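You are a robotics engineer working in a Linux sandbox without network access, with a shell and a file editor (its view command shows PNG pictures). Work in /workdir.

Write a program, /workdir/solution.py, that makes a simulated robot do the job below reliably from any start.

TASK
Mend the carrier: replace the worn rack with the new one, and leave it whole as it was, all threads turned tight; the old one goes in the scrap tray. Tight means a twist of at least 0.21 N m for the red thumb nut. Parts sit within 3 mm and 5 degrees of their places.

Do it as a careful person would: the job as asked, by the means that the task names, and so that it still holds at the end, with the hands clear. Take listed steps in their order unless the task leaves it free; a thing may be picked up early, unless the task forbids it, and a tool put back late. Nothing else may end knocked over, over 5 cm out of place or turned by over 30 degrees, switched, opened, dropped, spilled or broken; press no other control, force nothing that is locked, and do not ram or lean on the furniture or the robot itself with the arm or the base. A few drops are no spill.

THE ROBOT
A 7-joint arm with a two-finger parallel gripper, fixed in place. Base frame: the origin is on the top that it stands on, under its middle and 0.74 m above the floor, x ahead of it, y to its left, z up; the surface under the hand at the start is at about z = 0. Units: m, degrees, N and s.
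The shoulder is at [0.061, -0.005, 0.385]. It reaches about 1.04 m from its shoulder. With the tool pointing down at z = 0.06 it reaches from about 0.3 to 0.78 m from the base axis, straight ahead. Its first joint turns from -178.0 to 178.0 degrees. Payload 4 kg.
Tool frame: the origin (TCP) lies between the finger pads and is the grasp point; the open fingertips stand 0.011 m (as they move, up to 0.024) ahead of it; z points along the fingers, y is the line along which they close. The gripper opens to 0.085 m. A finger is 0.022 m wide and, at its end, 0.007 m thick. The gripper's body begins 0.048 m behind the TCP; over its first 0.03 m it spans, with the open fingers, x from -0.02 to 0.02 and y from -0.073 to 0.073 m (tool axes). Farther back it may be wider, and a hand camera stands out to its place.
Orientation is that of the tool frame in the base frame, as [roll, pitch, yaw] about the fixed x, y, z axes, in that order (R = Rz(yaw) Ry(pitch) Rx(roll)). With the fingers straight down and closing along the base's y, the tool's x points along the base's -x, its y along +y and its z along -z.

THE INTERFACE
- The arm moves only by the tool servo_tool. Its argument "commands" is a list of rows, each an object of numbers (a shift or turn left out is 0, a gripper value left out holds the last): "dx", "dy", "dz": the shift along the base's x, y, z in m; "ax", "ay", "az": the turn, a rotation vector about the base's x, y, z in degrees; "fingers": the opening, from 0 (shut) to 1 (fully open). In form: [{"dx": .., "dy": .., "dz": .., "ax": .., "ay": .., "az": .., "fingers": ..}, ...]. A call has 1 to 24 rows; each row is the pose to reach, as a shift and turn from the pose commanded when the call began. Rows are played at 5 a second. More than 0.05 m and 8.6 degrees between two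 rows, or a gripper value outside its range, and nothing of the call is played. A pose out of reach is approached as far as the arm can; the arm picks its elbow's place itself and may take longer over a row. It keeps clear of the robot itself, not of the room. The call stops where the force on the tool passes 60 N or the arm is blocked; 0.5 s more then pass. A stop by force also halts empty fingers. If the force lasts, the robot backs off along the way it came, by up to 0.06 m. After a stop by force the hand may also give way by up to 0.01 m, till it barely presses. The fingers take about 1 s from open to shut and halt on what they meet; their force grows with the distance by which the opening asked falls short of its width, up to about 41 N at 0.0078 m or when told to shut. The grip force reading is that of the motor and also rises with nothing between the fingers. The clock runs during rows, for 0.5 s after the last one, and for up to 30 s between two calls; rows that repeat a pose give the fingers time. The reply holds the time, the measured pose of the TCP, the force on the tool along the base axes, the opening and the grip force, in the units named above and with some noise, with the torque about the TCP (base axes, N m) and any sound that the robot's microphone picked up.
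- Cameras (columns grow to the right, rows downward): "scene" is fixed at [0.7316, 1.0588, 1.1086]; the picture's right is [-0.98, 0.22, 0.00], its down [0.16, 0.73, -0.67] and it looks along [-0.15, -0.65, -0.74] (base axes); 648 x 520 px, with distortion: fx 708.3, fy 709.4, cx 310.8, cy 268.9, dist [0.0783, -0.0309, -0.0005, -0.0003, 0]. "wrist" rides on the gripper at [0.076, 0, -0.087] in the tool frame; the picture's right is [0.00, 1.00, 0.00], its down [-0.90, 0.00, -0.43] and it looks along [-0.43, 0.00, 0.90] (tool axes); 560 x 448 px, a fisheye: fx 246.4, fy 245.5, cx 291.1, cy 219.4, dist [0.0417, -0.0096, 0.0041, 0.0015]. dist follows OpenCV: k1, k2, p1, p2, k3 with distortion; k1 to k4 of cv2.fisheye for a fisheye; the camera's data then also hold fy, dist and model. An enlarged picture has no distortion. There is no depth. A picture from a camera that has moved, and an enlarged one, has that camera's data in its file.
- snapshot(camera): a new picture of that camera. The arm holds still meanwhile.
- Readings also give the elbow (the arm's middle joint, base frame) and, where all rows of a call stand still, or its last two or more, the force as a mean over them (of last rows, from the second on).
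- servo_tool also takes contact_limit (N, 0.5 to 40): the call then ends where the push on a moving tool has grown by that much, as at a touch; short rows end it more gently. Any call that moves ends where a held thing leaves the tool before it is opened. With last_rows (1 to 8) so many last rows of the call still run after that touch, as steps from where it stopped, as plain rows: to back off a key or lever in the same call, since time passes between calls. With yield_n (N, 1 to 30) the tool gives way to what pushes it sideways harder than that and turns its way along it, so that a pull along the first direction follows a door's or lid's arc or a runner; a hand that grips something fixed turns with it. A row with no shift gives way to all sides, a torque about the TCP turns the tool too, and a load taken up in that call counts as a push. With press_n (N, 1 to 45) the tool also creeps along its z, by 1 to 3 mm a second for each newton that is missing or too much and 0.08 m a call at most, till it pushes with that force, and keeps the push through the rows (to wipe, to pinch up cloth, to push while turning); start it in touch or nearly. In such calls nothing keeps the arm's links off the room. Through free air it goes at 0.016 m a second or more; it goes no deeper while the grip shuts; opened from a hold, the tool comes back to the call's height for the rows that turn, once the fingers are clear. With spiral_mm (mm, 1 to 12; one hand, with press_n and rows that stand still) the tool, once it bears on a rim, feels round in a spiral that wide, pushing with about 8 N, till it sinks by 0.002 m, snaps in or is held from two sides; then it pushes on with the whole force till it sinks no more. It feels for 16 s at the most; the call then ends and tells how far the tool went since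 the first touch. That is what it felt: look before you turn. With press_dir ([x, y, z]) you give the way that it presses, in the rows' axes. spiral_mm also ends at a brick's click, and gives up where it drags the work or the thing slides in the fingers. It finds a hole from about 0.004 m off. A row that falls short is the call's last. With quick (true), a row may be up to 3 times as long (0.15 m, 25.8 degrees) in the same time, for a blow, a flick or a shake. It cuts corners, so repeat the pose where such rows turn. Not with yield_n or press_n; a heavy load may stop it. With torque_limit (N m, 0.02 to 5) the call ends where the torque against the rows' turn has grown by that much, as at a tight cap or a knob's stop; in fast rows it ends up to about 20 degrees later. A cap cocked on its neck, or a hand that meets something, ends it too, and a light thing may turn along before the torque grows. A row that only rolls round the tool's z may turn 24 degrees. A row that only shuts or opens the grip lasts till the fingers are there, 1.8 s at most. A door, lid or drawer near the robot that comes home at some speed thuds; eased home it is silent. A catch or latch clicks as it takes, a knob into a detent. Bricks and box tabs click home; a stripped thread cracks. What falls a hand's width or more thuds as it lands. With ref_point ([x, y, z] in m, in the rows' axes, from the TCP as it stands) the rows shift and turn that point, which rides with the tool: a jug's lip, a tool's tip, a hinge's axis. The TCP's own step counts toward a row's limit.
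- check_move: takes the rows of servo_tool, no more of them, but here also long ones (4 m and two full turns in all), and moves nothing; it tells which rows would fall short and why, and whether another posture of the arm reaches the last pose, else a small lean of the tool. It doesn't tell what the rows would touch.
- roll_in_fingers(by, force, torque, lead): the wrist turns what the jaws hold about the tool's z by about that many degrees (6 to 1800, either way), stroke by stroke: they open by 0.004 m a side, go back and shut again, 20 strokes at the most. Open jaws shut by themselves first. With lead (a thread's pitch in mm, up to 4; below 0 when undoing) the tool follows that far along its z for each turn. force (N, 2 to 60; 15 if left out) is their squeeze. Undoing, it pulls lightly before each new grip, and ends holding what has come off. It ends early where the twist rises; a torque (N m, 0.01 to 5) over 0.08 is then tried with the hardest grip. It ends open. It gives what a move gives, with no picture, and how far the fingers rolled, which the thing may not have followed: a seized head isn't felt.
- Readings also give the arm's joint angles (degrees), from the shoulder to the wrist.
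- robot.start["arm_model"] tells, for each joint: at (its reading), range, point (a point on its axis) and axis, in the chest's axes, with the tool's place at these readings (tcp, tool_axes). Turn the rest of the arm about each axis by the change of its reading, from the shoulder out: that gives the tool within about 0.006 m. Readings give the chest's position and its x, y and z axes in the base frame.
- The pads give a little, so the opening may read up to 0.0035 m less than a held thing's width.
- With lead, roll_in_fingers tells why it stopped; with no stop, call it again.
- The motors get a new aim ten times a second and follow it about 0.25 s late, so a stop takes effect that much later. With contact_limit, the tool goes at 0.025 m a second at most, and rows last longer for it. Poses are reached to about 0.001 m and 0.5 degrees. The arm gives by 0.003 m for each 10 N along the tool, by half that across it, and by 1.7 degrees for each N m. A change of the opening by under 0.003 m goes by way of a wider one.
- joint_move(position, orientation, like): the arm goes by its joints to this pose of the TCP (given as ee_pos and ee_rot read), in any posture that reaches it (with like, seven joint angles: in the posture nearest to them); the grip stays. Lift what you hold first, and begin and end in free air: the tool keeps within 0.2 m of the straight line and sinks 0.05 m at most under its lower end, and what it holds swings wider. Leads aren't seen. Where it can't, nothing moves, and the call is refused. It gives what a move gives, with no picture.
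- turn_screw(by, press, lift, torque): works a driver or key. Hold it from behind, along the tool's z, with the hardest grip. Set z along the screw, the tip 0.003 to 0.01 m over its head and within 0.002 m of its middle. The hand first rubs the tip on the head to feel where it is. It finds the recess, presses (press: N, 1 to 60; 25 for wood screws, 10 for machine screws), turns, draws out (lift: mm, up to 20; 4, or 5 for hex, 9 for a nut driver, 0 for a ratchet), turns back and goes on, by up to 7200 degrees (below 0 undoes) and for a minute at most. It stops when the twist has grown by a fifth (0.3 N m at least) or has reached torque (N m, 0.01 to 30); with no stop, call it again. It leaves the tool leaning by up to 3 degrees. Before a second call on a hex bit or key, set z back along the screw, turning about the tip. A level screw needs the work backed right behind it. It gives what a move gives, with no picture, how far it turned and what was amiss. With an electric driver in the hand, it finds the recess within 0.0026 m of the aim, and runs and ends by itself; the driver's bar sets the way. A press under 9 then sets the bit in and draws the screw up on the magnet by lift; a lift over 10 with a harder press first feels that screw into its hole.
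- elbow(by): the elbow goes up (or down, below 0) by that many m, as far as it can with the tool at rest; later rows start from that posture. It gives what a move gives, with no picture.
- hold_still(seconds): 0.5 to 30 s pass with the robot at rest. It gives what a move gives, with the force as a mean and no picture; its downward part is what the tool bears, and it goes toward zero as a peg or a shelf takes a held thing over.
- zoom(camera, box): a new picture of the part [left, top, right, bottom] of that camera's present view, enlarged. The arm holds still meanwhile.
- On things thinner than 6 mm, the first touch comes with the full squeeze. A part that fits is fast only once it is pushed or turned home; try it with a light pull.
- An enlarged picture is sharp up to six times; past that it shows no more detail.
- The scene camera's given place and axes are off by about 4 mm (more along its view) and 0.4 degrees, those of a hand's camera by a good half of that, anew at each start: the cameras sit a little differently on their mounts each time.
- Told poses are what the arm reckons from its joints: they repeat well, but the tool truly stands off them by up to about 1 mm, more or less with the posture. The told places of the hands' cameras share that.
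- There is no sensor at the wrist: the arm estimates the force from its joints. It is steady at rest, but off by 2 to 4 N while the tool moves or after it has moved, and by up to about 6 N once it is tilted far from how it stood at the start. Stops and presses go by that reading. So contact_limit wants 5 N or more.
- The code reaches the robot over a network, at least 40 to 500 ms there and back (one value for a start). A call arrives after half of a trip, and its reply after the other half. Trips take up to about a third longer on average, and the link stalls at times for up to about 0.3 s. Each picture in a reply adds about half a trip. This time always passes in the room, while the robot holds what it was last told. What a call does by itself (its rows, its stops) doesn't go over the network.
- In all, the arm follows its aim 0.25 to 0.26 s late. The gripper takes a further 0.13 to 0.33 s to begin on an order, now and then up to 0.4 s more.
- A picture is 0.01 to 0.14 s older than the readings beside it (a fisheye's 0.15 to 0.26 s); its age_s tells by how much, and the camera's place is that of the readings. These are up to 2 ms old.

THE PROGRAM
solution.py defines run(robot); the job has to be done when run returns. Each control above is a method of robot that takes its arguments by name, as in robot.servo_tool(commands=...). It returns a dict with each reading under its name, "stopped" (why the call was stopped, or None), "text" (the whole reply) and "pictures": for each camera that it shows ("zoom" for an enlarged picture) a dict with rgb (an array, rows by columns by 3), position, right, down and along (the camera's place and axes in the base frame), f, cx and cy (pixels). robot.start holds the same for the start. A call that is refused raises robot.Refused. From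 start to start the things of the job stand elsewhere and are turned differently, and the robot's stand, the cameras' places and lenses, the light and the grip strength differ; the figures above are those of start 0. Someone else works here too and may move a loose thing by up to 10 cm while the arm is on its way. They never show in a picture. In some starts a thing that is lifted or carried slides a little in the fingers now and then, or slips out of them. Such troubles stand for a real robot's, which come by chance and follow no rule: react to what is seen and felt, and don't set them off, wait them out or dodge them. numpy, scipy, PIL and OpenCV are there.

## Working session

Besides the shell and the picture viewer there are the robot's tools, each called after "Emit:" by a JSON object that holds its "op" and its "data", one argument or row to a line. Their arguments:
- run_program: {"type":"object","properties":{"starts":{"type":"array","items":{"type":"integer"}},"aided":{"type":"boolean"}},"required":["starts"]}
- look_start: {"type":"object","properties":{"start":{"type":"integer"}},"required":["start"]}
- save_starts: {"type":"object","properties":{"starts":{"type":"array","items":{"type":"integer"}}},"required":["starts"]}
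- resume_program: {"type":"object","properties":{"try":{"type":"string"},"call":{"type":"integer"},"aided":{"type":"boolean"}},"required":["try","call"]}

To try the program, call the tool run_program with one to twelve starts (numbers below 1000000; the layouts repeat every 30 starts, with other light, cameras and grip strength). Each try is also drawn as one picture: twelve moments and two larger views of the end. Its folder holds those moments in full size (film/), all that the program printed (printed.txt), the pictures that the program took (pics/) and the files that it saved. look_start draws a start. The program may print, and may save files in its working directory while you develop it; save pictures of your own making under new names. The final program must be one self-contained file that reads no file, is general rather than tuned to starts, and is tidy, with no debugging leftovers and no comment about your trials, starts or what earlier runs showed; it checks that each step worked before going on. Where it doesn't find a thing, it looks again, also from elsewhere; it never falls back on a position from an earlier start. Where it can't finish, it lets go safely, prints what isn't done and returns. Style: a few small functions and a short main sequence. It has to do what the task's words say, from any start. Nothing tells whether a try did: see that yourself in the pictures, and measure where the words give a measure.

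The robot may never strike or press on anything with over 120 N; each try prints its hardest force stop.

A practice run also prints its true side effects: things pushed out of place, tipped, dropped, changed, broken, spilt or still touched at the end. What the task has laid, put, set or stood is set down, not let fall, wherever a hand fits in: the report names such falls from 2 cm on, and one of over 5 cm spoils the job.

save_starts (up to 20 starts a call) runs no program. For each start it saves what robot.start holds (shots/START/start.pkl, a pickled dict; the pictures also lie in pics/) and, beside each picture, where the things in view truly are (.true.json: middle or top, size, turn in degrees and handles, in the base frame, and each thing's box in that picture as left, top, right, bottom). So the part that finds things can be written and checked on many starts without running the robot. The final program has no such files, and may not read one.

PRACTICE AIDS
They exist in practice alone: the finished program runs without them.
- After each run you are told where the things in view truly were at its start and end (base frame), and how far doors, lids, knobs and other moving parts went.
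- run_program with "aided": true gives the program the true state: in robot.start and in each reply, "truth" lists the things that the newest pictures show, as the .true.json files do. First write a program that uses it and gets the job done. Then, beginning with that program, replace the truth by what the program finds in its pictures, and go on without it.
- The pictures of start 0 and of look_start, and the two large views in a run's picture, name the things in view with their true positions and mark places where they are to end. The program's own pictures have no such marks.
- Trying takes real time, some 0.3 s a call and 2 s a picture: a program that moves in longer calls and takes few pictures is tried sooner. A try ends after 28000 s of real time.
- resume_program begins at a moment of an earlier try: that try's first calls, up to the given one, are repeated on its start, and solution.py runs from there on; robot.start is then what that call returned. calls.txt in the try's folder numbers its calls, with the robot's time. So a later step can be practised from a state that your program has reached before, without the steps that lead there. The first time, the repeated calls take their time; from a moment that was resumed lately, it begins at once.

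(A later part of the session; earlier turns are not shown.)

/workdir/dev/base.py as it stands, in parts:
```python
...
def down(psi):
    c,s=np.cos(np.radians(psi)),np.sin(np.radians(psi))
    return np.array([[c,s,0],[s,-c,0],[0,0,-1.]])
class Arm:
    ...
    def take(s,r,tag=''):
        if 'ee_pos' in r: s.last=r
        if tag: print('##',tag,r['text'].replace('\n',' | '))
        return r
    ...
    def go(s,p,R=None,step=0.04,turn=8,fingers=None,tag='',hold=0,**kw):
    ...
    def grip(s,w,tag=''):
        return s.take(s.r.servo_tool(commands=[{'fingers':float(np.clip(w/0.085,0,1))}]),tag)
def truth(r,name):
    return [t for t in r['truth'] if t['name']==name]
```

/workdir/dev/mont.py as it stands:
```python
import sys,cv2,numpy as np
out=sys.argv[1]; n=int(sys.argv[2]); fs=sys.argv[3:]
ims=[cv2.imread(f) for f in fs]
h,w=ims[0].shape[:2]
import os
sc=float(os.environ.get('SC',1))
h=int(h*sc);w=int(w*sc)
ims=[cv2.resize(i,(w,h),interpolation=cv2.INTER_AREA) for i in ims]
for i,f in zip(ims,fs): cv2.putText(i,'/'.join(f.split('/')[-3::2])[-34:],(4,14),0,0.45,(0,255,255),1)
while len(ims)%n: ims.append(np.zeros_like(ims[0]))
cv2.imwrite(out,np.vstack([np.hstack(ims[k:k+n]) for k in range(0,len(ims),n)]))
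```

```bash
cd /workdir; cut -c1-420 runs/004_start23/printed.txt; ls runs/004_start23/pics/*.png; python3 dev/mont.py dev/a.png 4 $(ls runs/004_start23/pics/*.png | tail -n +3 )
```

```text
## over time: 3.5 | ee_pos: [0.4868, 0.2796, 0.2507] | ee_rot: [-180.0, 0.0, -180.0] | ft_force: [0.6, -0.1, 0.1] | torque: [-0.05, 0.03, 0.06] | opening: 0.0853 | finger_force: 0.0 | joint angles: [68.8, 49.9, 67.3, 88.3, -47.2, 74.0, -175.2] | elbow: [0.1859, 0.2999, 0.6519] | joints allow a turn about the tool's z of: [10.0, -360.0] | chest position: [0.0003, 0.0002, 0.3848] | chest axes: [[1.0, 0.0, 0.0], [0.0, 1
dict_keys(['stopped', 'text', 'time', 'ee_pos', 'ee_rot', 'ft_force', 'torque', 'opening', 'finger_force', 'joint angles', 'elbow', "joints allow a turn about the tool's z of", 'chest position', 'chest axes', 'truth', 'pictures']) dict_keys([])
## psi180 time: 5.8 | ee_pos: [0.4853, 0.283, 0.1098] | ee_rot: [-180.0, 0.0, -180.0] | ft_force: [1.2, -0.3, -0.5] | torque: [-0.04, 0.21, 0.06] | opening: 0.0853 | finger_force: 0.0 | joint angles: [65.7, 61.5, 58.1, 94.4, -59.5, 60.0, -167.9] | elbow: [0.2209, 0.3361, 0.5811] | joints allow a turn about the tool's z of: [10.0, -360.0] | chest position: [0.0003, 0.0002, 0.3848] | chest axes: [[1.0, 0.0, 0.0], [0.0,
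dict_keys(['stopped', 'text', 'taken', 'truth', 'pictures'])
{'position': array([0.4099, 0.2829, 0.1963]), 'right': array([-0.0007,  1.    , -0.0001]), 'down': array([0.9026, 0.0007, 0.4306]), 'along': array([ 0.4306,  0.0002, -0.9026]), 'f': 246.4, 'cx': 291.1, 'cy': 219.4, 'fy': 245.5, 'dist': array([ 0.0417, -0.0096,  0.0041,  0.0015]), 'model': 'fisheye', 'age_s': 0.174}
{'position': array([0.4099, 0.2828, 0.1963]), 'right': array([-0.0006,  1.    , -0.0001]), 'down': array([0.9026, 0.0006, 0.4305]), 'along': array([ 0.4305,  0.0002, -0.9026]), 'f': 1111.7, 'cx': 280.4, 'cy': 238.8, 'age_s': 0.172}
## psi225 time: 9.4 | ee_pos: [0.4861, 0.2799, 0.1092] | ee_rot: [179.9, 0.0, -135.1] | ft_force: [0.2, 0.5, 0.4] | torque: [-0.2, 0.03, 0.13] | opening: 0.0853 | finger_force: 0.0 | joint angles: [61.2, 57.1, 48.9, 94.5, -51.9, 53.7, -127.3] | elbow: [0.238, 0.3078, 0.6091] | joints allow a turn about the tool's z of: [60.0, -360.0] | chest position: [0.0003, 0.0002, 0.3848] | chest axes: [[1.0, 0.0, 0.0], [0.0, 1.0
dict_keys(['stopped', 'text', 'taken', 'truth', 'pictures'])
{'position': array([0.4329, 0.2262, 0.196 ]), 'right': array([-0.7069,  0.7074,  0.0025]), 'down': array([0.6392, 0.6373, 0.4305]), 'along': array([ 0.3029,  0.3059, -0.9027]), 'f': 246.4, 'cx': 291.1, 'cy': 219.4, 'fy': 245.5, 'dist': array([ 0.0417, -0.0096,  0.0041,  0.0015]), 'model': 'fisheye', 'age_s': 0.162}
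{'position': array([0.433 , 0.2263, 0.1961]), 'right': array([-0.7069,  0.7073,  0.0025]), 'down': array([0.6391, 0.6373, 0.4307]), 'along': array([ 0.303 ,  0.306 , -0.9026]), 'f': 1111.7, 'cx': 280.4, 'cy': 238.8, 'age_s': 0.161}
## psi270 time: 12.3 | ee_pos: [0.4863, 0.2814, 0.1108] | ee_rot: [-179.8, 0.2, -89.8] | ft_force: [1.0, -0.5, 1.2] | torque: [0.09, 0.28, 0.0] | opening: 0.0853 | finger_force: 0.1 | joint angles: [56.7, 53.4, 39.6, 94.4, -43.5, 48.3, -88.2] | elbow: [0.253, 0.2811, 0.632] | joints allow a turn about the tool's z of: [100.0, -350.0] | chest position: [0.0003, 0.0002, 0.3848] | chest axes: [[1.0, 0.0, 0.0], [0.0, 1.0
dict_keys(['stopped', 'text', 'taken', 'truth', 'pictures'])
{'position': array([0.486 , 0.2053, 0.1971]), 'right': array([-1.    , -0.0016, -0.0027]), 'down': array([-0.0026,  0.9013,  0.4332]), 'along': array([ 0.0017,  0.4332, -0.9013]), 'f': 246.4, 'cx': 291.1, 'cy': 219.4, 'fy': 245.5, 'dist': array([ 0.0417, -0.0096,  0.0041,  0.0015]), 'model': 'fisheye', 'age_s': 0.162}
{'position': array([0.4859, 0.2053, 0.1969]), 'right': array([-1.    , -0.001 , -0.0024]), 'down': array([-0.002 ,  0.9015,  0.4329]), 'along': array([ 0.0017,  0.4329, -0.9015]), 'f': 1111.7, 'cx': 280.4, 'cy': 238.8, 'age_s': 0.16}
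## psi315 time: 15.2 | ee_pos: [0.4851, 0.281, 0.1097] | ee_rot: [179.8, -0.2, -45.0] | ft_force: [1.0, -0.1, -0.2] | torque: [0.02, 0.06, 0.07] | opening: 0.0853 | finger_force: 0.0 | joint angles: [50.7, 50.8, 28.5, 93.9, -31.9, 43.8, -52.5] | elbow: [0.2728, 0.2501, 0.649] | joints allow a turn about the tool's z of: [150.0, -300.0] | chest position: [0.0003, 0.0002, 0.3848] | chest axes: [[1.0, 0.0, 0.0], [0.0, 1
dict_keys(['stopped', 'text', 'taken', 'truth', 'pictures'])
{'position': array([0.5389, 0.2275, 0.1967]), 'right': array([-0.7086, -0.7056,  0.0029]), 'down': array([-0.637 ,  0.6414,  0.4274]), 'along': array([-0.3035,  0.301 , -0.904 ]), 'f': 246.4, 'cx': 291.1, 'cy': 219.4, 'fy': 245.5, 'dist': array([ 0.0417, -0.0096,  0.0041,  0.0015]), 'model': 'fisheye', 'age_s': 0.174}
{'position': array([0.5388, 0.2274, 0.1966]), 'right': array([-0.7091, -0.7051,  0.0029]), 'down': array([-0.6365,  0.6419,  0.4274]), 'along': array([-0.3033,  0.3012, -0.904 ]), 'f': 1111.7, 'cx': 280.4, 'cy': 238.8, 'age_s': 0.162}
## psi360 time: 18.0 | ee_pos: [0.4864, 0.2803, 0.1095] | ee_rot: [180.0, -0.1, 0.0] | ft_force: [1.3, -0.1, 0.2] | torque: [-0.04, 0.22, 0.08] | opening: 0.0853 | finger_force: 0.1 | joint angles: [44.1, 49.0, 17.8, 93.7, -20.8, 40.5, -16.1] | elbow: [0.293, 0.218, 0.6591] | joints allow a turn about the tool's z of: [190.0, -260.0] | chest position: [0.0003, 0.0002, 0.3848] | chest axes: [[1.0, 0.0, 0.0], [0.0, 1.0
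dict_keys(['stopped', 'text', 'taken', 'truth', 'pictures'])
{'position': array([0.5621, 0.2803, 0.1962]), 'right': array([-0.0013, -1.    , -0.0003]), 'down': array([-0.9033,  0.0011,  0.4291]), 'along': array([-0.4291,  0.0009, -0.9033]), 'f': 246.4, 'cx': 291.1, 'cy': 219.4, 'fy': 245.5, 'dist': array([ 0.0417, -0.0096,  0.0041,  0.0015]), 'model': 'fisheye', 'age_s': 0.163}
{'position': array([0.5621, 0.2803, 0.1962]), 'right': array([-0.0021, -1.    , -0.0005]), 'down': array([-0.9033,  0.0017,  0.429 ]), 'along': array([-0.429 ,  0.0013, -0.9033]), 'f': 1111.7, 'cx': 280.4, 'cy': 238.8, 'age_s': 0.181}
## psi time: 23.1 | ee_pos: [0.4856, 0.2811, 0.1104] | ee_rot: [-179.7, 0.3, -135.3] | ft_force: [0.0, -0.9, 0.1] | torque: [0.13, 0.05, 0.11] | opening: 0.0853 | finger_force: 0.1 | joint angles: [62.1, 57.2, 49.7, 94.8, -52.4, 53.6, -127.5] | elbow: [0.234, 0.3112, 0.6088] | joints allow a turn about the tool's z of: [60.0, -360.0] | chest position: [0.0003, 0.0002, 0.3848] | chest axes: [[1.0, 0.0, 0.0], [0.0, 1.0
## g time: 24.7 | ee_pos: [0.4858, 0.2812, 0.1103] | ee_rot: [-179.7, 0.3, -135.2] | ft_force: [0.2, -0.9, -0.1] | mean force: [0.36, -0.94, -0.26] | torque: [0.11, 0.02, 0.11] | opening: 0.0505 | finger_force: 0.1 | joint angles: [62.0, 57.2, 49.6, 94.7, -52.4, 53.6, -127.4] | elbow: [0.234, 0.3112, 0.6088] | joints allow a turn about the tool's z of: [60.0, -360.0] | chest position: [0.0003, 0.0002, 0.3848] | chest
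## down time: 26.4 | ee_pos: [0.4859, 0.2814, 0.0782] | ee_rot: [179.9, -0.1, -135.2] | ft_force: [1.3, -0.3, -0.1] | torque: [-0.01, 0.24, 0.12] | opening: 0.0505 | finger_force: 0.1 | joint angles: [60.4, 60.3, 47.0, 94.5, -54.8, 51.2, -125.8] | elbow: [0.2481, 0.316, 0.589] | joints allow a turn about the tool's z of: [60.0, -360.0] | chest position: [0.0003, 0.0002, 0.3848] | chest axes: [[1.0, 0.0, 0.0], [0.0, 1
## roll time: 29.5 | ee_pos: [0.4869, 0.2818, 0.0819] | ee_rot: [179.8, -0.2, -135.0] | ft_force: [-0.5, -1.1, 2.2] | mean force: [0.92, -1.91, 4.17] | torque: [0.03, 0.02, 0.13] | opening: 0.0296 | finger_force: 33.9 | joint angles: [60.3, 60.1, 47.2, 94.0, -54.2, 51.9, -126.2] | elbow: [0.248, 0.315, 0.5909] | chest position: [0.0003, 0.0002, 0.3848] | chest axes: [[1.0, 0.0, 0.0], [0.0, 1.0, 0.0], [0.0, 0.0, 1.0]]
runs/004_start23/pics/000_scene.png
runs/004_start23/pics/000_wrist.png
runs/004_start23/pics/004_wrist.png
runs/004_start23/pics/005_zoom.png
runs/004_start23/pics/007_wrist.png
runs/004_start23/pics/008_zoom.png
runs/004_start23/pics/011_wrist.png
runs/004_start23/pics/012_zoom.png
runs/004_start23/pics/014_wrist.png
runs/004_start23/pics/015_zoom.png
runs/004_start23/pics/018_wrist.png
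runs/004_start23/pics/019_zoom.png
runs/004_start23/pics/024_wrist.png
runs/004_start23/pics/025_scene.png
runs/004_start23/pics/027_wrist.png
runs/004_start23/pics/028_scene.png
```

View /workdir/dev/a.png

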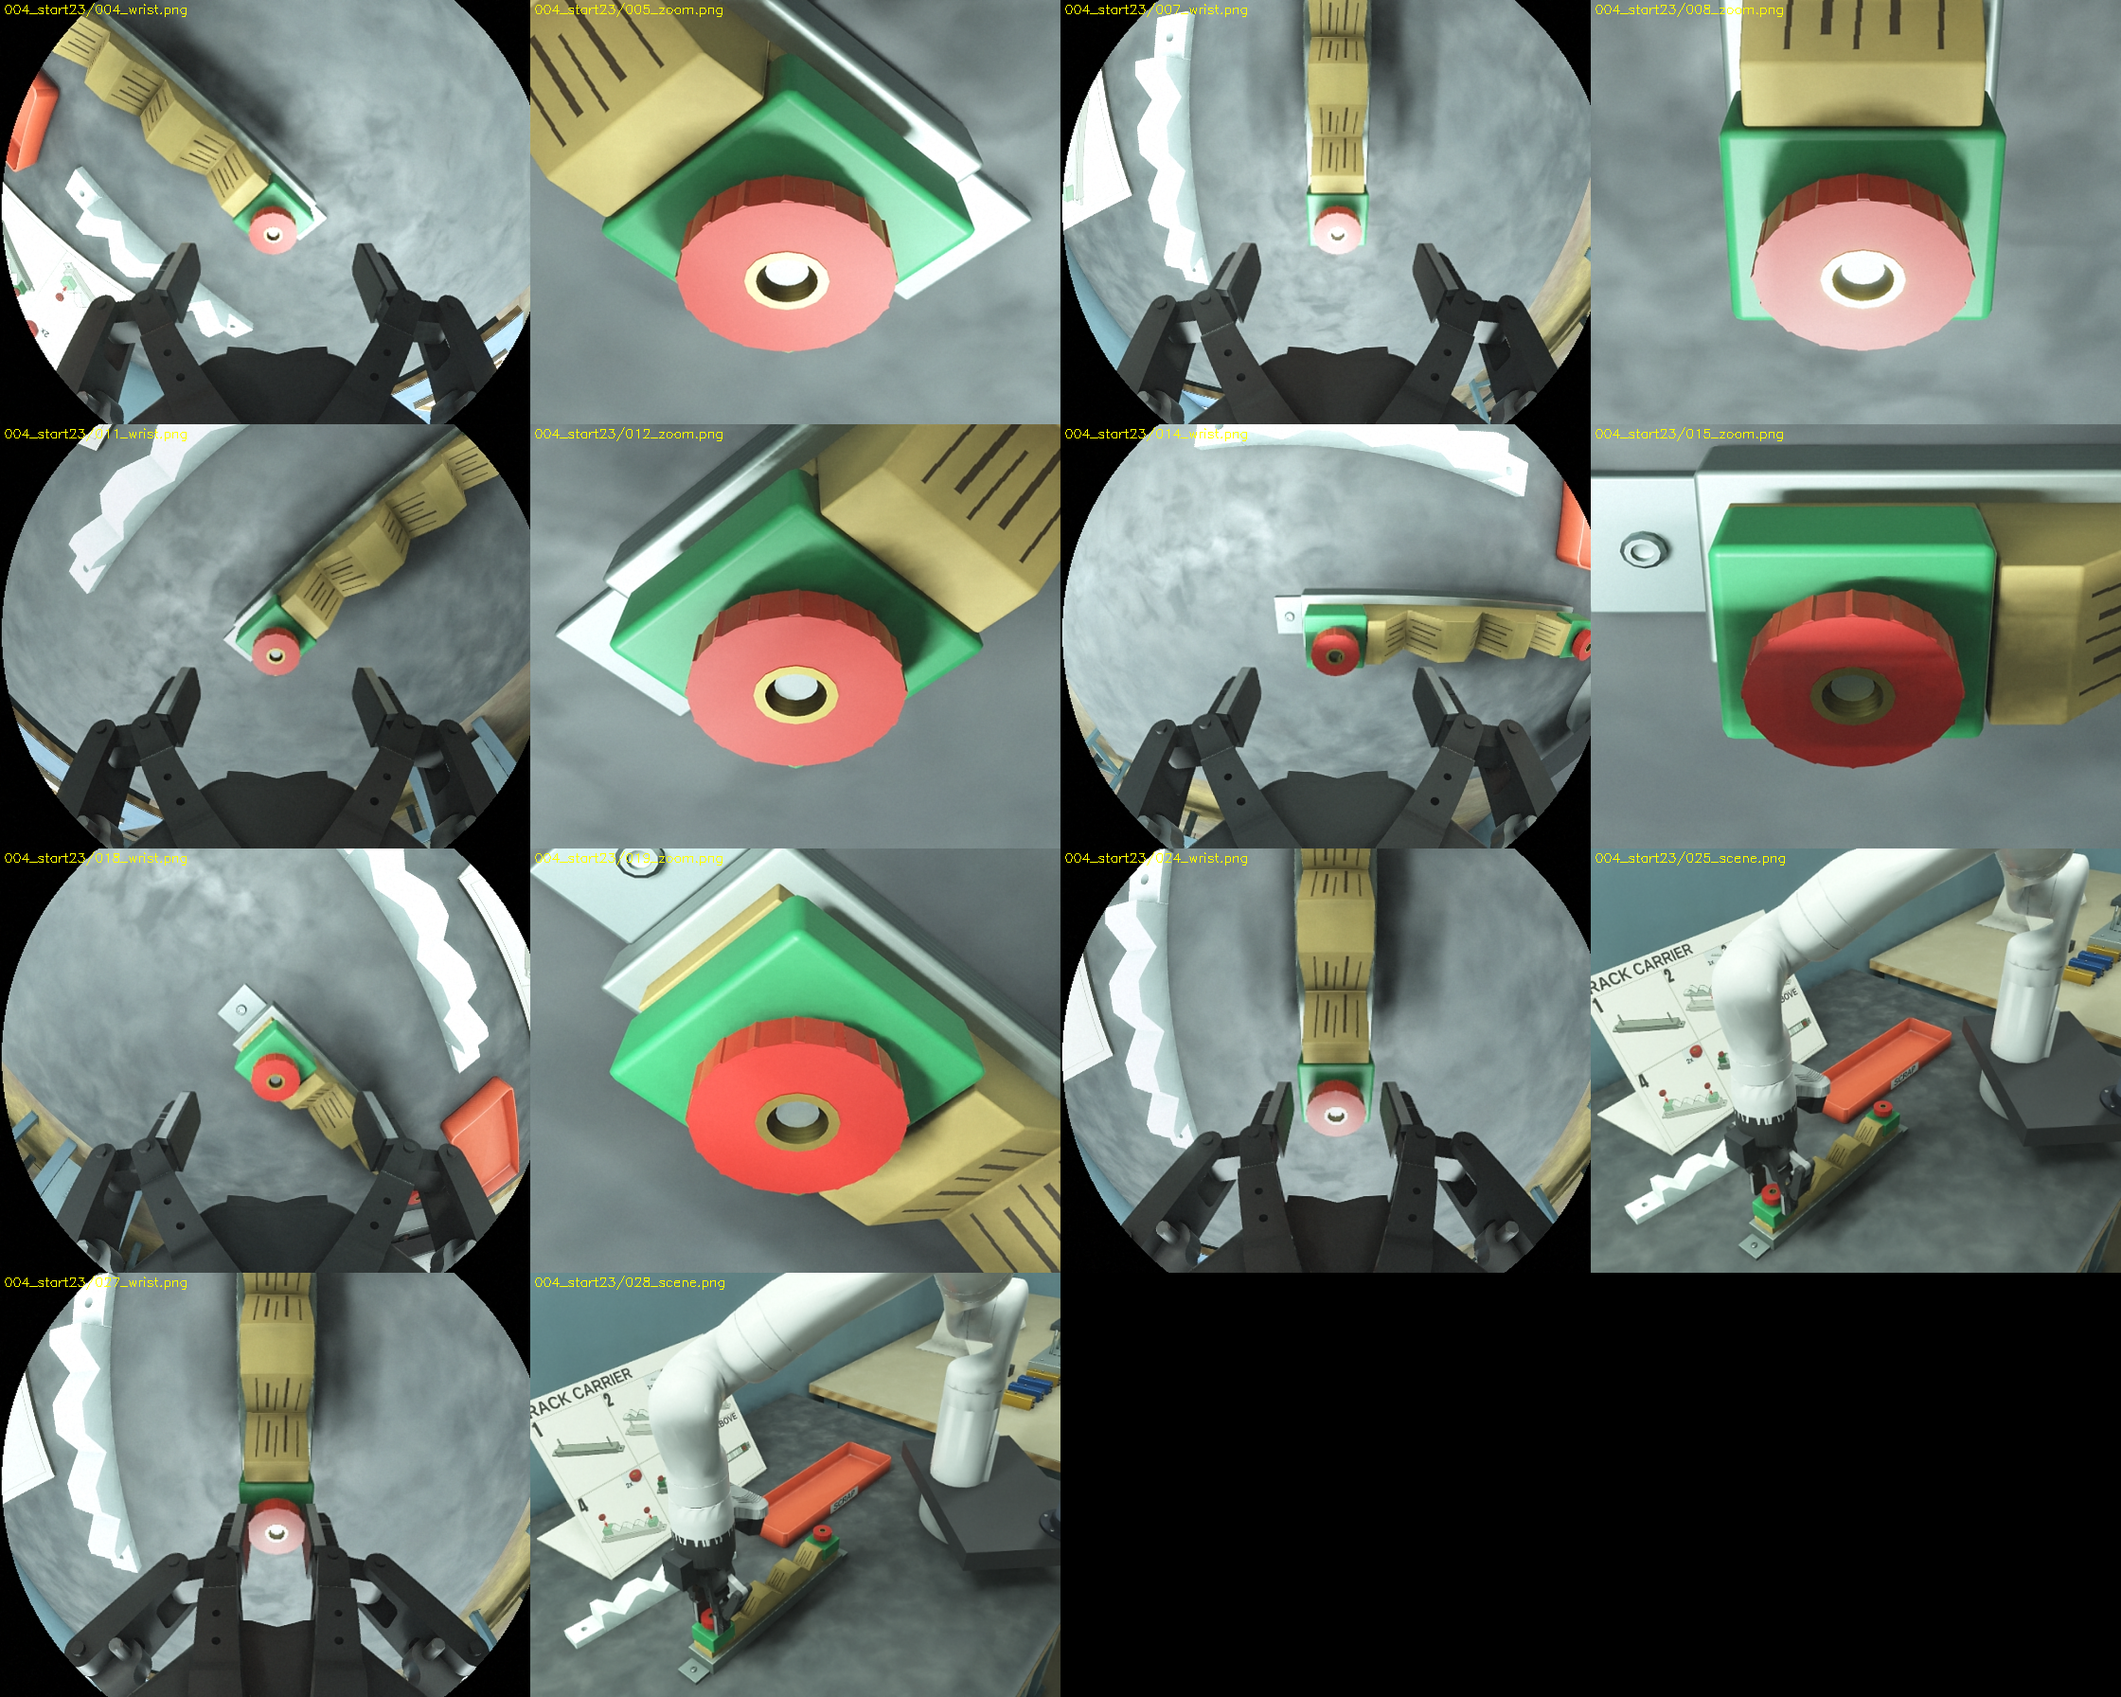

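```bash
cd /workdir; cat >> dev/base.py <<'E'
def brief(r):
    skip=('elbow','chest','joints allow')
    return ' | '.join(l for l in r['text'].split('\n') if not l.startswith(skip))
def _take(s,r,tag=''):
    if 'ee_pos' in r: s.last=r
    if tag: print('##',tag,brief(r), {k:v for k,v in r.items() if k in('stopped',)})
    return r
Arm.take=_take
E
cat dev/base.py > solution.py; cat >> solution.py <<'E'
def run(robot):
    A=Arm(robot)
    nuts=[np.array(t['centre']) for t in truth(robot.start,'red thumb nut')]
    n=nuts[0]
    r=A.go([n[0],n[1],0.25],down(225),tag='over')
    A.grip(0.045,'g')
    A.go([n[0],n[1],0.11],down(225),tag=f'psi')
    A.go([n[0],n[1],0.0855],down(225),tag=f'down',step=0.01)
    A.grip(0.0,'g')
    for k in range(6):
        r=A.take(robot.roll_in_fingers(by=-720,lead=-1.25),'roll')
        print(r.keys())
        s=robot.zoom(camera='wrist',box=[231,220,351,316])
        print(truth(s,'red thumb nut'))
        if r['opening']<0.032: break
    robot.snapshot(camera='scene')
E
```

```text
(no output)
```

Emit:
{"op": "run_program", "data": {
  "starts": [23],
  "aided": true
}}

```text
start 23: the program ran to its end; ended at 227 s after 14 calls; force stops 0; side effects: mend nut1 is still touched; picture: runs/005_start23/film.png
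truly, at the start (base frame, m): rack middle [0.576, 0.15, 0.018], turned 38.0 degrees; green end block middle [0.486, 0.281, 0.046], turned -135.0 degrees; green end block middle [0.313, 0.108, 0.046], turned -135.0 degrees; red thumb nut middle [0.486, 0.281, 0.066], turned -135.0 degrees; red thumb nut middle [0.313, 0.108, 0.066], turned -135.0 degrees; worn rack middle [0.4, 0.194, 0.04], turned -135.0 degrees; mend scrap top [0.283, -0.099, 0.004], turned -135.0 degrees; leaflet middle [0.591, -0.11, 0.133], turned -130.0 degrees; scrap tray middle [0.283, -0.099, 0.018], turned -135.0 degrees
truly, at the end (base frame, m): rack middle [0.576, 0.15, 0.018], turned 38.0 degrees; green end block middle [0.486, 0.281, 0.046], turned -135.0 degrees; green end block middle [0.313, 0.108, 0.046], turned -135.0 degrees; red thumb nut middle [0.486, 0.281, 0.079], turned 53.0 degrees; red thumb nut middle [0.313, 0.108, 0.066], turned -135.0 degrees; worn rack middle [0.4, 0.194, 0.04], turned -135.0 degrees; mend scrap top [0.283, -0.099, 0.004], turned -135.0 degrees; leaflet middle [0.591, -0.11, 0.133], turned -130.0 degrees; scrap tray middle [0.283, -0.099, 0.018], turned -135.0 degrees
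.9, 0.0] | mean force: [0.57, -0.6, 0.07] | torque: [0.21, 0.0, -0.1] | opening: 0.0447 | finger_force: 0.1 | joint angles: [6.2, 62.3, -49.2, 92.3, 57.3, 53.5, 148.6] | fingers rolled: -720.0 | strokes: 5 {'stopped': None}
dict_keys(['stopped', 'text', 'time', 'ee_pos', 'ee_rot', 'ft_force', 'mean force', 'torque', 'opening', 'finger_force', 'joint angles', 'elbow', 'chest position', 'chest axes', 'fingers rolled', 'strokes', 'truth', 'pictures'])
[{'name': 'red thumb nut', 'centre': [0.486, 0.281, 0.071], 'size': [0.03, 0.03, 0.016], 'yaw': -137.0, 'tilt': 0, 'foot_top_z': [0.063, 0.079]}, {'name': 'red thumb nut', 'centre': [0.313, 0.108, 0.066], 'size': [0.03, 0.03, 0.016], 'yaw': -135.0, 'tilt': 0, 'foot_top_z': [0.058, 0.074]}]
## roll time: 206.0 | ee_pos: [0.4866, 0.2811, 0.0946] | ee_rot: [-179.9, 0.1, -133.9] | ft_force: [-0.2, -1.0, -0.5] | mean force: [-0.34, -1.01, -0.42] | torque: [0.1, 0.07, 0.03] | opening: 0.0447 | finger_force: 0.1 | joint angles: [6.2, 61.9, -48.8, 92.0, 56.0, 53.4, 150.2] | fingers rolled: -720.0 | strokes: 5 {'stopped': None}
dict_keys(['stopped', 'text', 'time', 'ee_pos', 'ee_rot', 'ft_force', 'mean force', 'torque', 'opening', 'finger_force', 'joint angles', 'elbow', 'chest position', 'chest axes', 'fingers rolled', 'strokes', 'truth', 'pictures'])
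[{'name': 'red thumb nut', 'centre': [0.486, 0.281, 0.073], 'size': [0.03, 0.03, 0.016], 'yaw': -137.0, 'tilt': 0, 'foot_top_z': [0.065, 0.081]}, {'name': 'red thumb nut', 'centre': [0.313, 0.108, 0.066], 'size': [0.03, 0.03, 0.016], 'yaw': -135.0, 'tilt': 0, 'foot_top_z': [0.058, 0.074]}]
## roll time: 226.5 | ee_pos: [0.4866, 0.281, 0.1] | ee_rot: [-179.8, 0.1, -124.0] | ft_force: [0.1, -0.3, -0.4] | torque: [0.06, 0.05, -0.02] | opening: 0.0299 | finger_force: 34.1 | joint angles: [5.4, 62.2, -50.9, 92.0, 57.2, 55.0, 159.2] | fingers rolled: -190.0 | strokes: 2 | stopped: it has come off its thread and is still held {'stopped': 'it has come off its thread and is still held'}
dict_keys(['stopped', 'text', 'time', 'ee_pos', 'ee_rot', 'ft_force', 'torque', 'opening', 'finger_force', 'joint angles', 'elbow', 'chest position', 'chest axes', 'fingers rolled', 'strokes', 'truth', 'pictures'])
[{'name': 'red thumb nut', 'centre': [0.486, 0.281, 0.079], 'size': [0.03, 0.03, 0.016], 'yaw': 53.0, 'tilt': 0, 'foot_top_z': [0.071, 0.087]}, {'name': 'red thumb nut', 'centre': [0.313, 0.108, 0.066], 'size': [0.03, 0.03, 0.016], 'yaw': -135.0, 'tilt': 0, 'foot_top_z': [0.058, 0.074]}]
```

```bash
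cd /workdir; grep '##' runs/005_start23/printed.txt | cut -c1-420; grep -o "'centre': \[0.486[^]]*\], [^}]*}" runs/005_start23/printed.txt;  SC=0.7 python3 dev/mont.py dev/a.png 3 $(ls runs/005_start23/pics/*.png | tail -n +3 )
```

```text
## over time: 2.7 | ee_pos: [0.4865, 0.281, 0.2505] | ee_rot: [-179.8, -0.4, -135.2] | ft_force: [1.2, -0.3, 0.6] | torque: [0.02, 0.07, 0.06] | opening: 0.0853 | finger_force: 0.0 | joint angles: [54.9, 38.9, 36.1, 87.2, -24.3, 62.2, -148.5] {'stopped': None}
## g time: 4.5 | ee_pos: [0.4855, 0.2805, 0.2502] | ee_rot: [180.0, -0.1, -135.1] | ft_force: [1.1, -0.3, 0.3] | mean force: [1.07, -0.3, 0.07] | torque: [0.03, 0.1, 0.02] | opening: 0.0452 | finger_force: 0.0 | joint angles: [54.7, 38.6, 35.9, 87.7, -24.5, 61.8, -148.2] {'stopped': None}
## psi time: 6.1 | ee_pos: [0.4867, 0.2813, 0.1096] | ee_rot: [180.0, -0.2, -135.1] | ft_force: [0.4, -0.4, 0.7] | torque: [0.06, 0.06, 0.07] | opening: 0.0452 | finger_force: 0.0 | joint angles: [50.9, 51.1, 29.2, 93.6, -32.9, 44.3, -141.7] {'stopped': None}
## down time: 7.5 | ee_pos: [0.4861, 0.2808, 0.0858] | ee_rot: [-180.0, 0.3, -134.7] | ft_force: [1.1, -0.7, 0.6] | torque: [0.07, 0.13, 0.04] | opening: 0.0452 | finger_force: 0.1 | joint angles: [49.9, 53.2, 27.5, 94.5, -34.6, 40.8, -139.9] {'stopped': None}
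## g time: 9.2 | ee_pos: [0.4862, 0.2806, 0.0865] | ee_rot: [-180.0, 0.3, -134.7] | ft_force: [0.2, -0.5, 3.3] | mean force: [0.35, -0.56, 1.99] | torque: [-0.06, 0.11, 0.02] | opening: 0.0299 | finger_force: 33.8 | joint angles: [49.9, 53.1, 27.6, 94.5, -34.5, 40.9, -139.9] {'stopped': None}
## roll time: 70.4 | ee_pos: [0.4867, 0.2809, 0.0896] | ee_rot: [-179.2, 0.0, 45.2] | ft_force: [0.6, 0.0, 0.5] | mean force: [0.8, -0.09, 0.64] | torque: [-0.02, 0.06, 0.02] | opening: 0.0447 | finger_force: 0.0 | joint angles: [25.4, 51.6, -12.1, 92.6, 14.4, 37.5, 0.6] | fingers rolled: -720.0 | strokes: 5 {'stopped': None}
## roll time: 132.8 | ee_pos: [0.4863, 0.281, 0.0922] | ee_rot: [-179.5, 0.2, -134.3] | ft_force: [0.6, -0.9, 0.0] | mean force: [0.57, -0.6, 0.07] | torque: [0.21, 0.0, -0.1] | opening: 0.0447 | finger_force: 0.1 | joint angles: [6.2, 62.3, -49.2, 92.3, 57.3, 53.5, 148.6] | fingers rolled: -720.0 | strokes: 5 {'stopped': None}
## roll time: 206.0 | ee_pos: [0.4866, 0.2811, 0.0946] | ee_rot: [-179.9, 0.1, -133.9] | ft_force: [-0.2, -1.0, -0.5] | mean force: [-0.34, -1.01, -0.42] | torque: [0.1, 0.07, 0.03] | opening: 0.0447 | finger_force: 0.1 | joint angles: [6.2, 61.9, -48.8, 92.0, 56.0, 53.4, 150.2] | fingers rolled: -720.0 | strokes: 5 {'stopped': None}
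## roll time: 226.5 | ee_pos: [0.4866, 0.281, 0.1] | ee_rot: [-179.8, 0.1, -124.0] | ft_force: [0.1, -0.3, -0.4] | torque: [0.06, 0.05, -0.02] | opening: 0.0299 | finger_force: 34.1 | joint angles: [5.4, 62.2, -50.9, 92.0, 57.2, 55.0, 159.2] | fingers rolled: -190.0 | strokes: 2 | stopped: it has come off its thread and is still held {'stopped': 'it has come off its thread and is still held'}
'centre': [0.486, 0.281, 0.068], 'size': [0.03, 0.03, 0.016], 'yaw': -136.0, 'tilt': 0, 'foot_top_z': [0.06, 0.076]}
'centre': [0.486, 0.281, 0.071], 'size': [0.03, 0.03, 0.016], 'yaw': -137.0, 'tilt': 0, 'foot_top_z': [0.063, 0.079]}
'centre': [0.486, 0.281, 0.073], 'size': [0.03, 0.03, 0.016], 'yaw': -137.0, 'tilt': 0, 'foot_top_z': [0.065, 0.081]}
'centre': [0.486, 0.281, 0.079], 'size': [0.03, 0.03, 0.016], 'yaw': 53.0, 'tilt': 0, 'foot_top_z': [0.071, 0.087]}
```

View /workdir/dev/a.png

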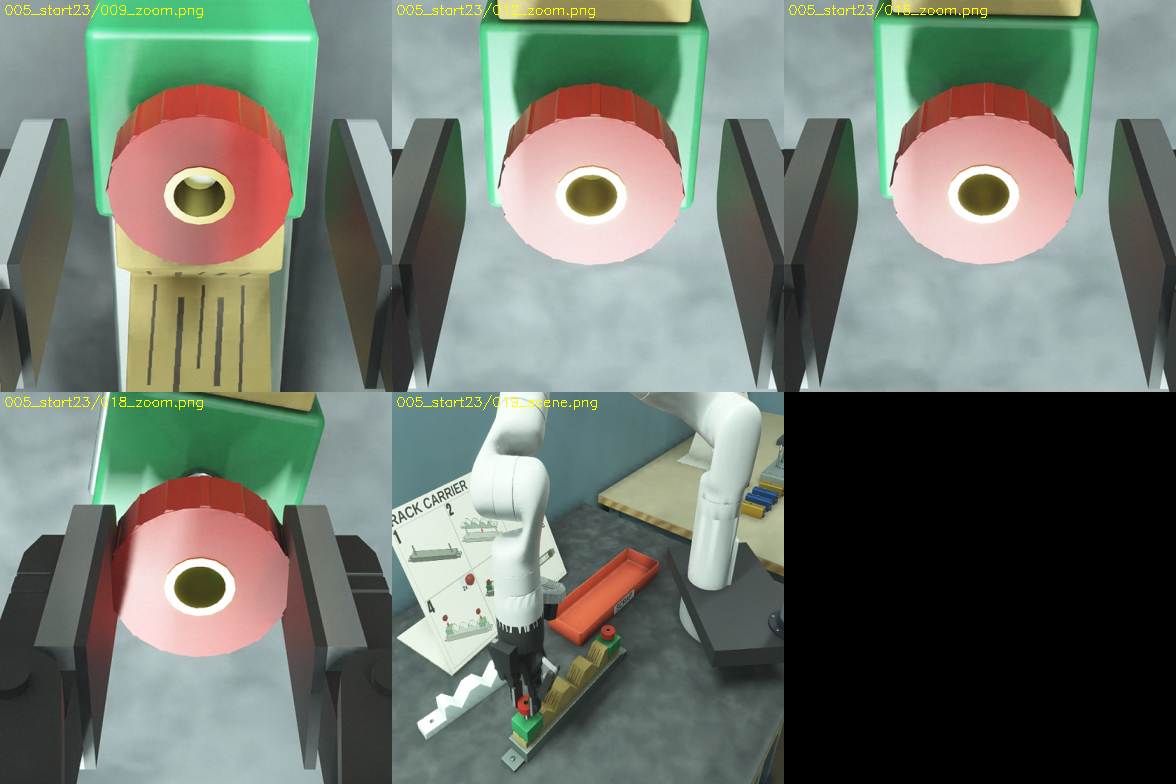

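```bash
cd /workdir; cat dev/base.py > solution.py; cat >> solution.py <<'E'
def zoom_at(robot,A,p,half=60,cam='wrist'):
    R=A.R; c=A.p+R@np.array([0.076,0,-0.087])
    v=np.array(p)-c
    x,y,z=v@R@np.array([0,1,0]),v@R@np.array([-0.9026,0,-0.4305]),v@R@np.array([-0.4305,0,0.9026])
    uv=cv2.fisheye.distortPoints(np.array([[[x/z,y/z]]]),np.array([[246.4,0,291.1],[0,245.5,219.4],[0,0,1]]),np.array([0.0417,-0.0096,0.0041,0.0015]))[0,0]
    box=[uv[0]-half,uv[1]-half*.8,uv[0]+half,uv[1]+half*.8]
    try:
        r=robot.zoom(camera='wrist',box=[float(b) for b in box]); print('zoom',np.round(box),r['text'],{k:v for k,v in r['pictures']['zoom'].items() if k!='rgb'})
    except robot.Refused as e: print('refused',box,e)
def run(robot):
    A=Arm(robot)
    A.go(A.p+[0,0,0.02],tag='up',step=0.01)
    n0=np.array([0.486,0.281]); n1=np.array([0.313,0.108]); side=np.array([-.707,.707]); ax=np.array([-.707,-.707])
    pk=[n0+side*0.1,n0+side*0.1+ax*0.08,n0+side*0.1+ax*0.16,n0+side*0.1+ax*0.24]
    A.go([*pk[0],0.12],down(225),tag='park')
    A.go([*pk[0],0.035],down(225),tag='park')
    A.go([*pk[0],0.02],down(225),tag='park',contact_limit=5,step=0.003)
    A.grip(0.045,'open')
    A.go([*pk[0],0.06],down(225),tag='park')
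    zoom_at(robot,A,[*pk[0],0.016])
    A.go([*pk[0],0.12],down(225),tag='park',fingers=0.7)
    A.go([*n0,0.11],down(225),tag='block')
    zoom_at(robot,A,[*n0,0.058])
    A.go([*n0,0.062],down(225),tag='block',step=0.02)
    A.grip(0,'grip block')
    zoom_at(robot,A,[*n0,0.058],80)
    A.go([*n0,0.11],down(225),tag='block',step=0.01)
    zoom_at(robot,A,[*n0,0.1],80)
    A.go([*pk[1],0.11],down(225),tag='park')
    A.go([*pk[1],0.035],down(225),tag='park')
    A.go([*pk[1],0.02],down(225),tag='park',contact_limit=5,step=0.003)
    A.grip(0.06,'open')
    A.go([*pk[1],0.07],down(225),tag='park')
    zoom_at(robot,A,[*pk[1],0.024])
    A.go([*pk[1],0.12],down(225),tag='park')
    A.go([*n0,0.11],down(225),tag='stud')
    zoom_at(robot,A,[*n0,0.06],45)
    A.go([*n0,0.11],down(315),tag='stud')
    zoom_at(robot,A,[*n0,0.05],45)
    robot.zoom(camera='scene',box=[170,380,280,470])
    A.go([*(n0+np.array([-.707,.707])*0.076),0.11],down(315),tag='stud')
    zoom_at(robot,A,[*n0,0.05],45)
    A.go([*n1,0.13],down(225),tag='nut2',fingers=0.55)
    A.go([*n1,0.0855],down(225),tag='nut2',step=0.01)
    A.grip(0,'g')
    for k in range(3):
        r=A.take(robot.roll_in_fingers(by=-1800,lead=-1.25),'roll')
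        if r['stopped']: break
    A.go(A.p+[0,0,0.02],tag='up',step=0.01)
    robot.snapshot(camera='scene')
E
```

```text
(no output)
```

Emit:
{"op": "resume_program", "data": {
  "try": "005_start23",
  "call": 12,
  "aided": true
}}

```text
start 23: the program ran to its end; ended at 482 s after 37 calls; force stops 0; side effects: mend nut2 is still touched; picture: runs/006_start23/film.png
truly, at the start (base frame, m): rack middle [0.576, 0.15, 0.018], turned 38.0 degrees; green end block middle [0.486, 0.281, 0.046], turned -135.0 degrees; green end block middle [0.313, 0.108, 0.046], turned -135.0 degrees; red thumb nut middle [0.486, 0.281, 0.066], turned -135.0 degrees; red thumb nut middle [0.313, 0.108, 0.066], turned -135.0 degrees; worn rack middle [0.4, 0.194, 0.04], turned -135.0 degrees; mend scrap top [0.283, -0.099, 0.004], turned -135.0 degrees; leaflet middle [0.591, -0.11, 0.133], turned -130.0 degrees; scrap tray middle [0.283, -0.099, 0.018], turned -135.0 degrees
truly, at the end (base frame, m): rack middle [0.576, 0.15, 0.018], turned 38.0 degrees; green end block middle [0.359, 0.296, 0.012], turned -135.0 degrees; green end block middle [0.313, 0.108, 0.046], turned -135.0 degrees; red thumb nut middle [0.415, 0.352, 0.008], turned 42.0 degrees; red thumb nut middle [0.313, 0.108, 0.098], turned -126.0 degrees; worn rack middle [0.4, 0.194, 0.04], turned -135.0 degrees; mend scrap top [0.283, -0.099, 0.004], turned -135.0 degrees; scrap tray middle [0.283, -0.099, 0.018], turned -135.0 degrees; leaflet middle [0.591, -0.11, 0.133], turned -130.0 degrees
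 and 7.0 degrees) {'stopped': None}
zoom [246. 191. 336. 263.] 6.10 times; it has an f, cx and cy of its own {'position': array([0.479 , 0.2058, 0.1962]), 'right': array([-0.9956,  0.0936, -0.0021]), 'down': array([0.0836, 0.8991, 0.4298]), 'along': array([ 0.0422,  0.4277, -0.9029]), 'f': 1502.3, 'cx': 281.7, 'cy': 229.7, 'age_s': 0.182}
## nut2 time: 263.4 | ee_pos: [0.313, 0.1074, 0.1303] | ee_rot: [-179.9, 0.1, -135.4] | ft_force: [0.4, 0.0, 0.1] | torque: [0.02, 0.01, 0.11] | opening: 0.0467 | finger_force: 0.1 | joint angles: [-23.1, 88.4, -100.0, 136.8, 81.8, 95.7, 110.3] {'stopped': None}
## nut2 time: 265.2 | ee_pos: [0.3133, 0.1081, 0.0855] | ee_rot: [-180.0, -0.1, -134.9] | ft_force: [0.5, -0.5, 0.0] | torque: [-0.05, -0.03, 0.15] | opening: 0.0467 | finger_force: 0.0 | joint angles: [-23.2, 94.6, -93.4, 137.4, 90.5, 95.7, 111.1] {'stopped': None}
## g time: 267.3 | ee_pos: [0.3133, 0.1081, 0.0858] | ee_rot: [180.0, -0.1, -134.8] | ft_force: [0.0, -0.2, -0.1] | mean force: [0.43, -0.4, -0.03] | torque: [-0.11, -0.06, 0.14] | opening: 0.0299 | finger_force: 34.2 | joint angles: [-23.2, 94.5, -93.4, 137.5, 90.5, 95.7, 111.0] {'stopped': None}
## roll time: 340.6 | ee_pos: [0.313, 0.1078, 0.0887] | ee_rot: [-179.6, -0.1, -94.5] | ft_force: [0.0, 1.0, 0.3] | mean force: [0.02, 0.9, 0.23] | torque: [-0.1, -0.12, -0.05] | opening: 0.0447 | finger_force: 0.1 | joint angles: [-15.0, 56.9, -56.4, 138.1, 88.9, 44.6, 153.0] | fingers rolled: -760.0 | strokes: 5 {'stopped': None}
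## roll time: 411.4 | ee_pos: [0.3134, 0.108, 0.0921] | ee_rot: [179.5, 0.5, -94.3] | ft_force: [-1.1, -0.3, 0.1] | mean force: [-0.89, -0.2, 0.14] | torque: [0.11, -0.2, 0.05] | opening: 0.042 | finger_force: 0.0 | joint angles: [-8.1, 47.8, -42.3, 137.7, 84.2, 29.4, 158.9] | fingers rolled: -720.0 | strokes: 5 {'stopped': None}
## roll time: 480.1 | ee_pos: [0.3128, 0.1074, 0.0994] | ee_rot: [179.9, -0.1, -103.9] | ft_force: [0.1, -0.7, 0.1] | torque: [0.02, 0.05, -0.03] | opening: 0.0275 | finger_force: 34.3 | joint angles: [-8.8, 47.2, -44.7, 137.7, 81.9, 31.5, 150.4] | fingers rolled: -710.0 | strokes: 5 | stopped: it has come off its thread and is still held {'stopped': 'it has come off its thread and is still held'}
## up time: 481.4 | ee_pos: [0.3128, 0.1075, 0.1198] | ee_rot: [179.9, -0.2, -104.0] | ft_force: [0.1, -0.9, -0.3] | torque: [0.1, 0.04, 0.04] | opening: 0.0275 | finger_force: 33.8 | joint angles: [-11.5, 44.2, -48.5, 137.2, 73.8, 33.0, 157.5] {'stopped': None}
```

```bash
cd /workdir; cat runs/005_start23/calls.txt
```

```text
1 2.7 s servo_tool
2 4.5 s servo_tool
3 6.1 s servo_tool
4 7.5 s servo_tool
5 9.2 s servo_tool
6 70.4 s roll_in_fingers
7 70.7 s zoom
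8 132.8 s roll_in_fingers
9 133.1 s zoom
10 206.0 s roll_in_fingers
11 206.3 s zoom
12 226.5 s roll_in_fingers
13 226.8 s zoom
14 227.2 s snapshot
```

```bash
cd /workdir; grep '##' runs/006_start23/printed.txt | cut -c1-330 | sed 's/| torque: [^|]*//' | head -24;  SC=0.85 python3 dev/mont.py dev/a.png 4 $(ls runs/006_start23/pics/*.png | tail -n 10 )
```

```text
## up time: 227.9 | ee_pos: [0.4865, 0.2807, 0.1199] | ee_rot: [-179.8, 0.1, -124.0] | ft_force: [1.4, 0.2, -1.4] | opening: 0.0299 | finger_force: 34.0 | joint angles: [4.8, 60.4, -52.3, 91.7, 55.5, 56.9, 160.3] {'stopped': None}
## park time: 229.2 | ee_pos: [0.4152, 0.3517, 0.1209] | ee_rot: [-179.9, 0.1, -134.8] | ft_force: [1.0, -0.2, 0.5] | opening: 0.0299 | finger_force: 33.7 | joint angles: [16.8, 58.1, -49.4, 94.1, 53.1, 54.0, 138.8] {'stopped': None}
## park time: 230.6 | ee_pos: [0.4158, 0.3526, 0.0353] | ee_rot: [-179.9, 0.0, -134.8] | ft_force: [0.6, -1.4, 0.0] | opening: 0.0299 | finger_force: 34.0 | joint angles: [19.9, 66.1, -42.8, 93.9, 60.0, 46.0, 134.4] {'stopped': None}
## park time: 232.4 | ee_pos: [0.4156, 0.3521, 0.0292] | ee_rot: [180.0, -0.1, -135.3] | ft_force: [0.1, -1.6, 1.4] | opening: 0.0299 | finger_force: 34.0 | joint angles: [20.1, 66.6, -42.3, 93.8, 60.3, 45.5, 133.8] | stopped in row 5: the force on the tool changed by as much as was asked; the comman
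## open time: 233.8 | ee_pos: [0.4156, 0.3522, 0.0292] | ee_rot: [180.0, -0.1, -135.3] | ft_force: [0.0, -1.0, 0.7] | mean force: [0.13, -1.1, 0.75] | opening: 0.0447 | finger_force: 0.2 | joint angles: [20.1, 66.6, -42.3, 93.8, 60.3, 45.4, 133.7] {'stopped': None}
## park time: 234.9 | ee_pos: [0.415, 0.3513, 0.0608] | ee_rot: [179.7, -0.1, -135.0] | ft_force: [-0.6, 0.4, 0.1] | opening: 0.0447 | finger_force: 0.1 | joint angles: [18.6, 63.6, -44.8, 94.4, 57.6, 48.0, 135.9] {'stopped': None}
## park time: 237.1 | ee_pos: [0.4151, 0.3522, 0.1192] | ee_rot: [-179.9, 0.1, -135.0] | ft_force: [0.0, 0.0, -0.6] | opening: 0.0597 | finger_force: 0.0 | joint angles: [17.0, 58.1, -48.9, 94.1, 52.9, 53.6, 138.8] {'stopped': None}
## block time: 238.5 | ee_pos: [0.4863, 0.2801, 0.1098] | ee_rot: [179.8, 0.0, -134.8] | ft_force: [0.3, -0.5, -0.2] | opening: 0.0597 | finger_force: 0.2 | joint angles: [5.9, 60.1, -49.1, 91.8, 53.5, 54.2, 151.0] {'stopped': None}
## block time: 240.3 | ee_pos: [0.4854, 0.2815, 0.0622] | ee_rot: [-180.0, -0.1, -134.9] | ft_force: [0.1, -1.0, 0.5] | opening: 0.0597 | finger_force: 0.1 | joint angles: [7.9, 64.3, -45.4, 92.1, 57.3, 49.7, 148.3] {'stopped': None}
## grip block time: 242.4 | ee_pos: [0.4863, 0.2813, 0.0626] | ee_rot: [-179.9, 0.0, -135.2] | ft_force: [0.1, -0.6, 1.7] | mean force: [0.06, -0.53, 0.71] | opening: 0.0415 | finger_force: 33.2 | joint angles: [7.9, 64.2, -45.3, 92.1, 57.3, 49.6, 147.9] {'stopped': None}
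## block time: 244.7 | ee_pos: [0.4856, 0.2809, 0.1097] | ee_rot: [-179.9, 0.1, -135.0] | ft_force: [0.5, 0.4, -0.1] | opening: 0.0415 | finger_force: 33.0 | joint angles: [6.4, 59.8, -48.6, 92.0, 53.5, 53.9, 150.5] {'stopped': None}
## park time: 246.8 | ee_pos: [0.3586, 0.2951, 0.1102] | ee_rot: [-179.9, -0.1, -134.8] | ft_force: [1.2, 0.1, 0.2] | opening: 0.0415 | finger_force: 33.2 | joint angles: [14.6, 52.6, -46.6, 110.6, 56.9, 43.6, 129.9] {'stopped': None}
## park time: 248.0 | ee_pos: [0.3587, 0.2956, 0.034] | ee_rot: [-180.0, -0.1, -134.9] | ft_force: [1.4, 0.1, -0.8] | opening: 0.0415 | finger_force: 33.1 | joint angles: [19.5, 60.3, -37.8, 110.4, 66.9, 35.3, 122.1] {'stopped': None}
## park time: 249.7 | ee_pos: [0.3591, 0.2956, 0.0287] | ee_rot: [-179.9, 0.0, -135.0] | ft_force: [0.7, -0.4, 1.7] | opening: 0.0415 | finger_force: 33.2 | joint angles: [20.0, 60.7, -37.0, 110.5, 67.9, 34.6, 121.0] | stopped in row 4: the force on the tool changed by as much as was asked; the comman
## open time: 251.2 | ee_pos: [0.3592, 0.2957, 0.0287] | ee_rot: [-179.9, 0.0, -135.1] | ft_force: [0.9, -0.2, 1.4] | mean force: [0.92, -0.34, 1.5] | opening: 0.06 | finger_force: 0.1 | joint angles: [20.0, 60.8, -37.0, 110.5, 67.9, 34.6, 121.0] {'stopped': None}
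## park time: 252.4 | ee_pos: [0.3582, 0.2945, 0.0703] | ee_rot: [179.7, -0.1, -135.0] | ft_force: [0.9, -0.3, -0.3] | opening: 0.06 | finger_force: 0.1 | joint angles: [16.9, 56.5, -42.0, 111.0, 62.0, 38.9, 125.9] {'stopped': None}
## park time: 254.1 | ee_pos: [0.3592, 0.2949, 0.1202] | ee_rot: [-180.0, 0.2, -135.1] | ft_force: [1.4, 0.0, 0.8] | opening: 0.06 | finger_force: 0.1 | joint angles: [14.0, 51.4, -47.4, 110.6, 55.7, 44.3, 130.6] {'stopped': None}
## stud time: 255.7 | ee_pos: [0.4856, 0.2813, 0.1092] | ee_rot: [179.8, 0.0, -135.1] | ft_force: [0.3, -0.1, -0.9] | opening: 0.06 | finger_force: 0.0 | joint angles: [6.3, 59.9, -48.5, 91.8, 53.0, 53.8, 151.0] {'stopped': None}
## stud time: 258.8 | ee_pos: [0.4857, 0.2811, 0.1094] | ee_rot: [-179.9, 0.0, -95.4] | ft_force: [-0.2, -0.2, 0.0] | opening: 0.06 | finger_force: 0.1 | joint angles: [-2.5, 91.6, -96.0, 91.6, 91.5, 96.1, 175.7] | out of reach, approached as far as the arm can: row 6 (row 6: joint 7 at its end (1 is
## stud time: 260.6 | ee_pos: [0.4857, 0.2812, 0.1095] | ee_rot: [-179.9, 0.0, -95.4] | ft_force: [-0.3, -0.5, -0.2] | opening: 0.06 | finger_force: 0.0 | joint angles: [-2.5, 91.6, -96.0, 91.6, 91.5, 96.1, 175.6] | out of reach, approached as far as the arm can: row 1 (row 1: joint 7 at its end (1 i
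## nut2 time: 263.4 | ee_pos: [0.313, 0.1074, 0.1303] | ee_rot: [-179.9, 0.1, -135.4] | ft_force: [0.4, 0.0, 0.1] | opening: 0.0467 | finger_force: 0.1 | joint angles: [-23.1, 88.4, -100.0, 136.8, 81.8, 95.7, 110.3] {'stopped': None}
## nut2 time: 265.2 | ee_pos: [0.3133, 0.1081, 0.0855] | ee_rot: [-180.0, -0.1, -134.9] | ft_force: [0.5, -0.5, 0.0] | opening: 0.0467 | finger_force: 0.0 | joint angles: [-23.2, 94.6, -93.4, 137.4, 90.5, 95.7, 111.1] {'stopped': None}
## g time: 267.3 | ee_pos: [0.3133, 0.1081, 0.0858] | ee_rot: [180.0, -0.1, -134.8] | ft_force: [0.0, -0.2, -0.1] | mean force: [0.43, -0.4, -0.03] | opening: 0.0299 | finger_force: 34.2 | joint angles: [-23.2, 94.5, -93.4, 137.5, 90.5, 95.7, 111.0] {'stopped': None}
## roll time: 340.6 | ee_pos: [0.313, 0.1078, 0.0887] | ee_rot: [-179.6, -0.1, -94.5] | ft_force: [0.0, 1.0, 0.3] | mean force: [0.02, 0.9, 0.23] | opening: 0.0447 | finger_force: 0.1 | joint angles: [-15.0, 56.9, -56.4, 138.1, 88.9, 44.6, 153.0] | fingers rolled: -760.0 | strokes: 5 {'stopped': No
```

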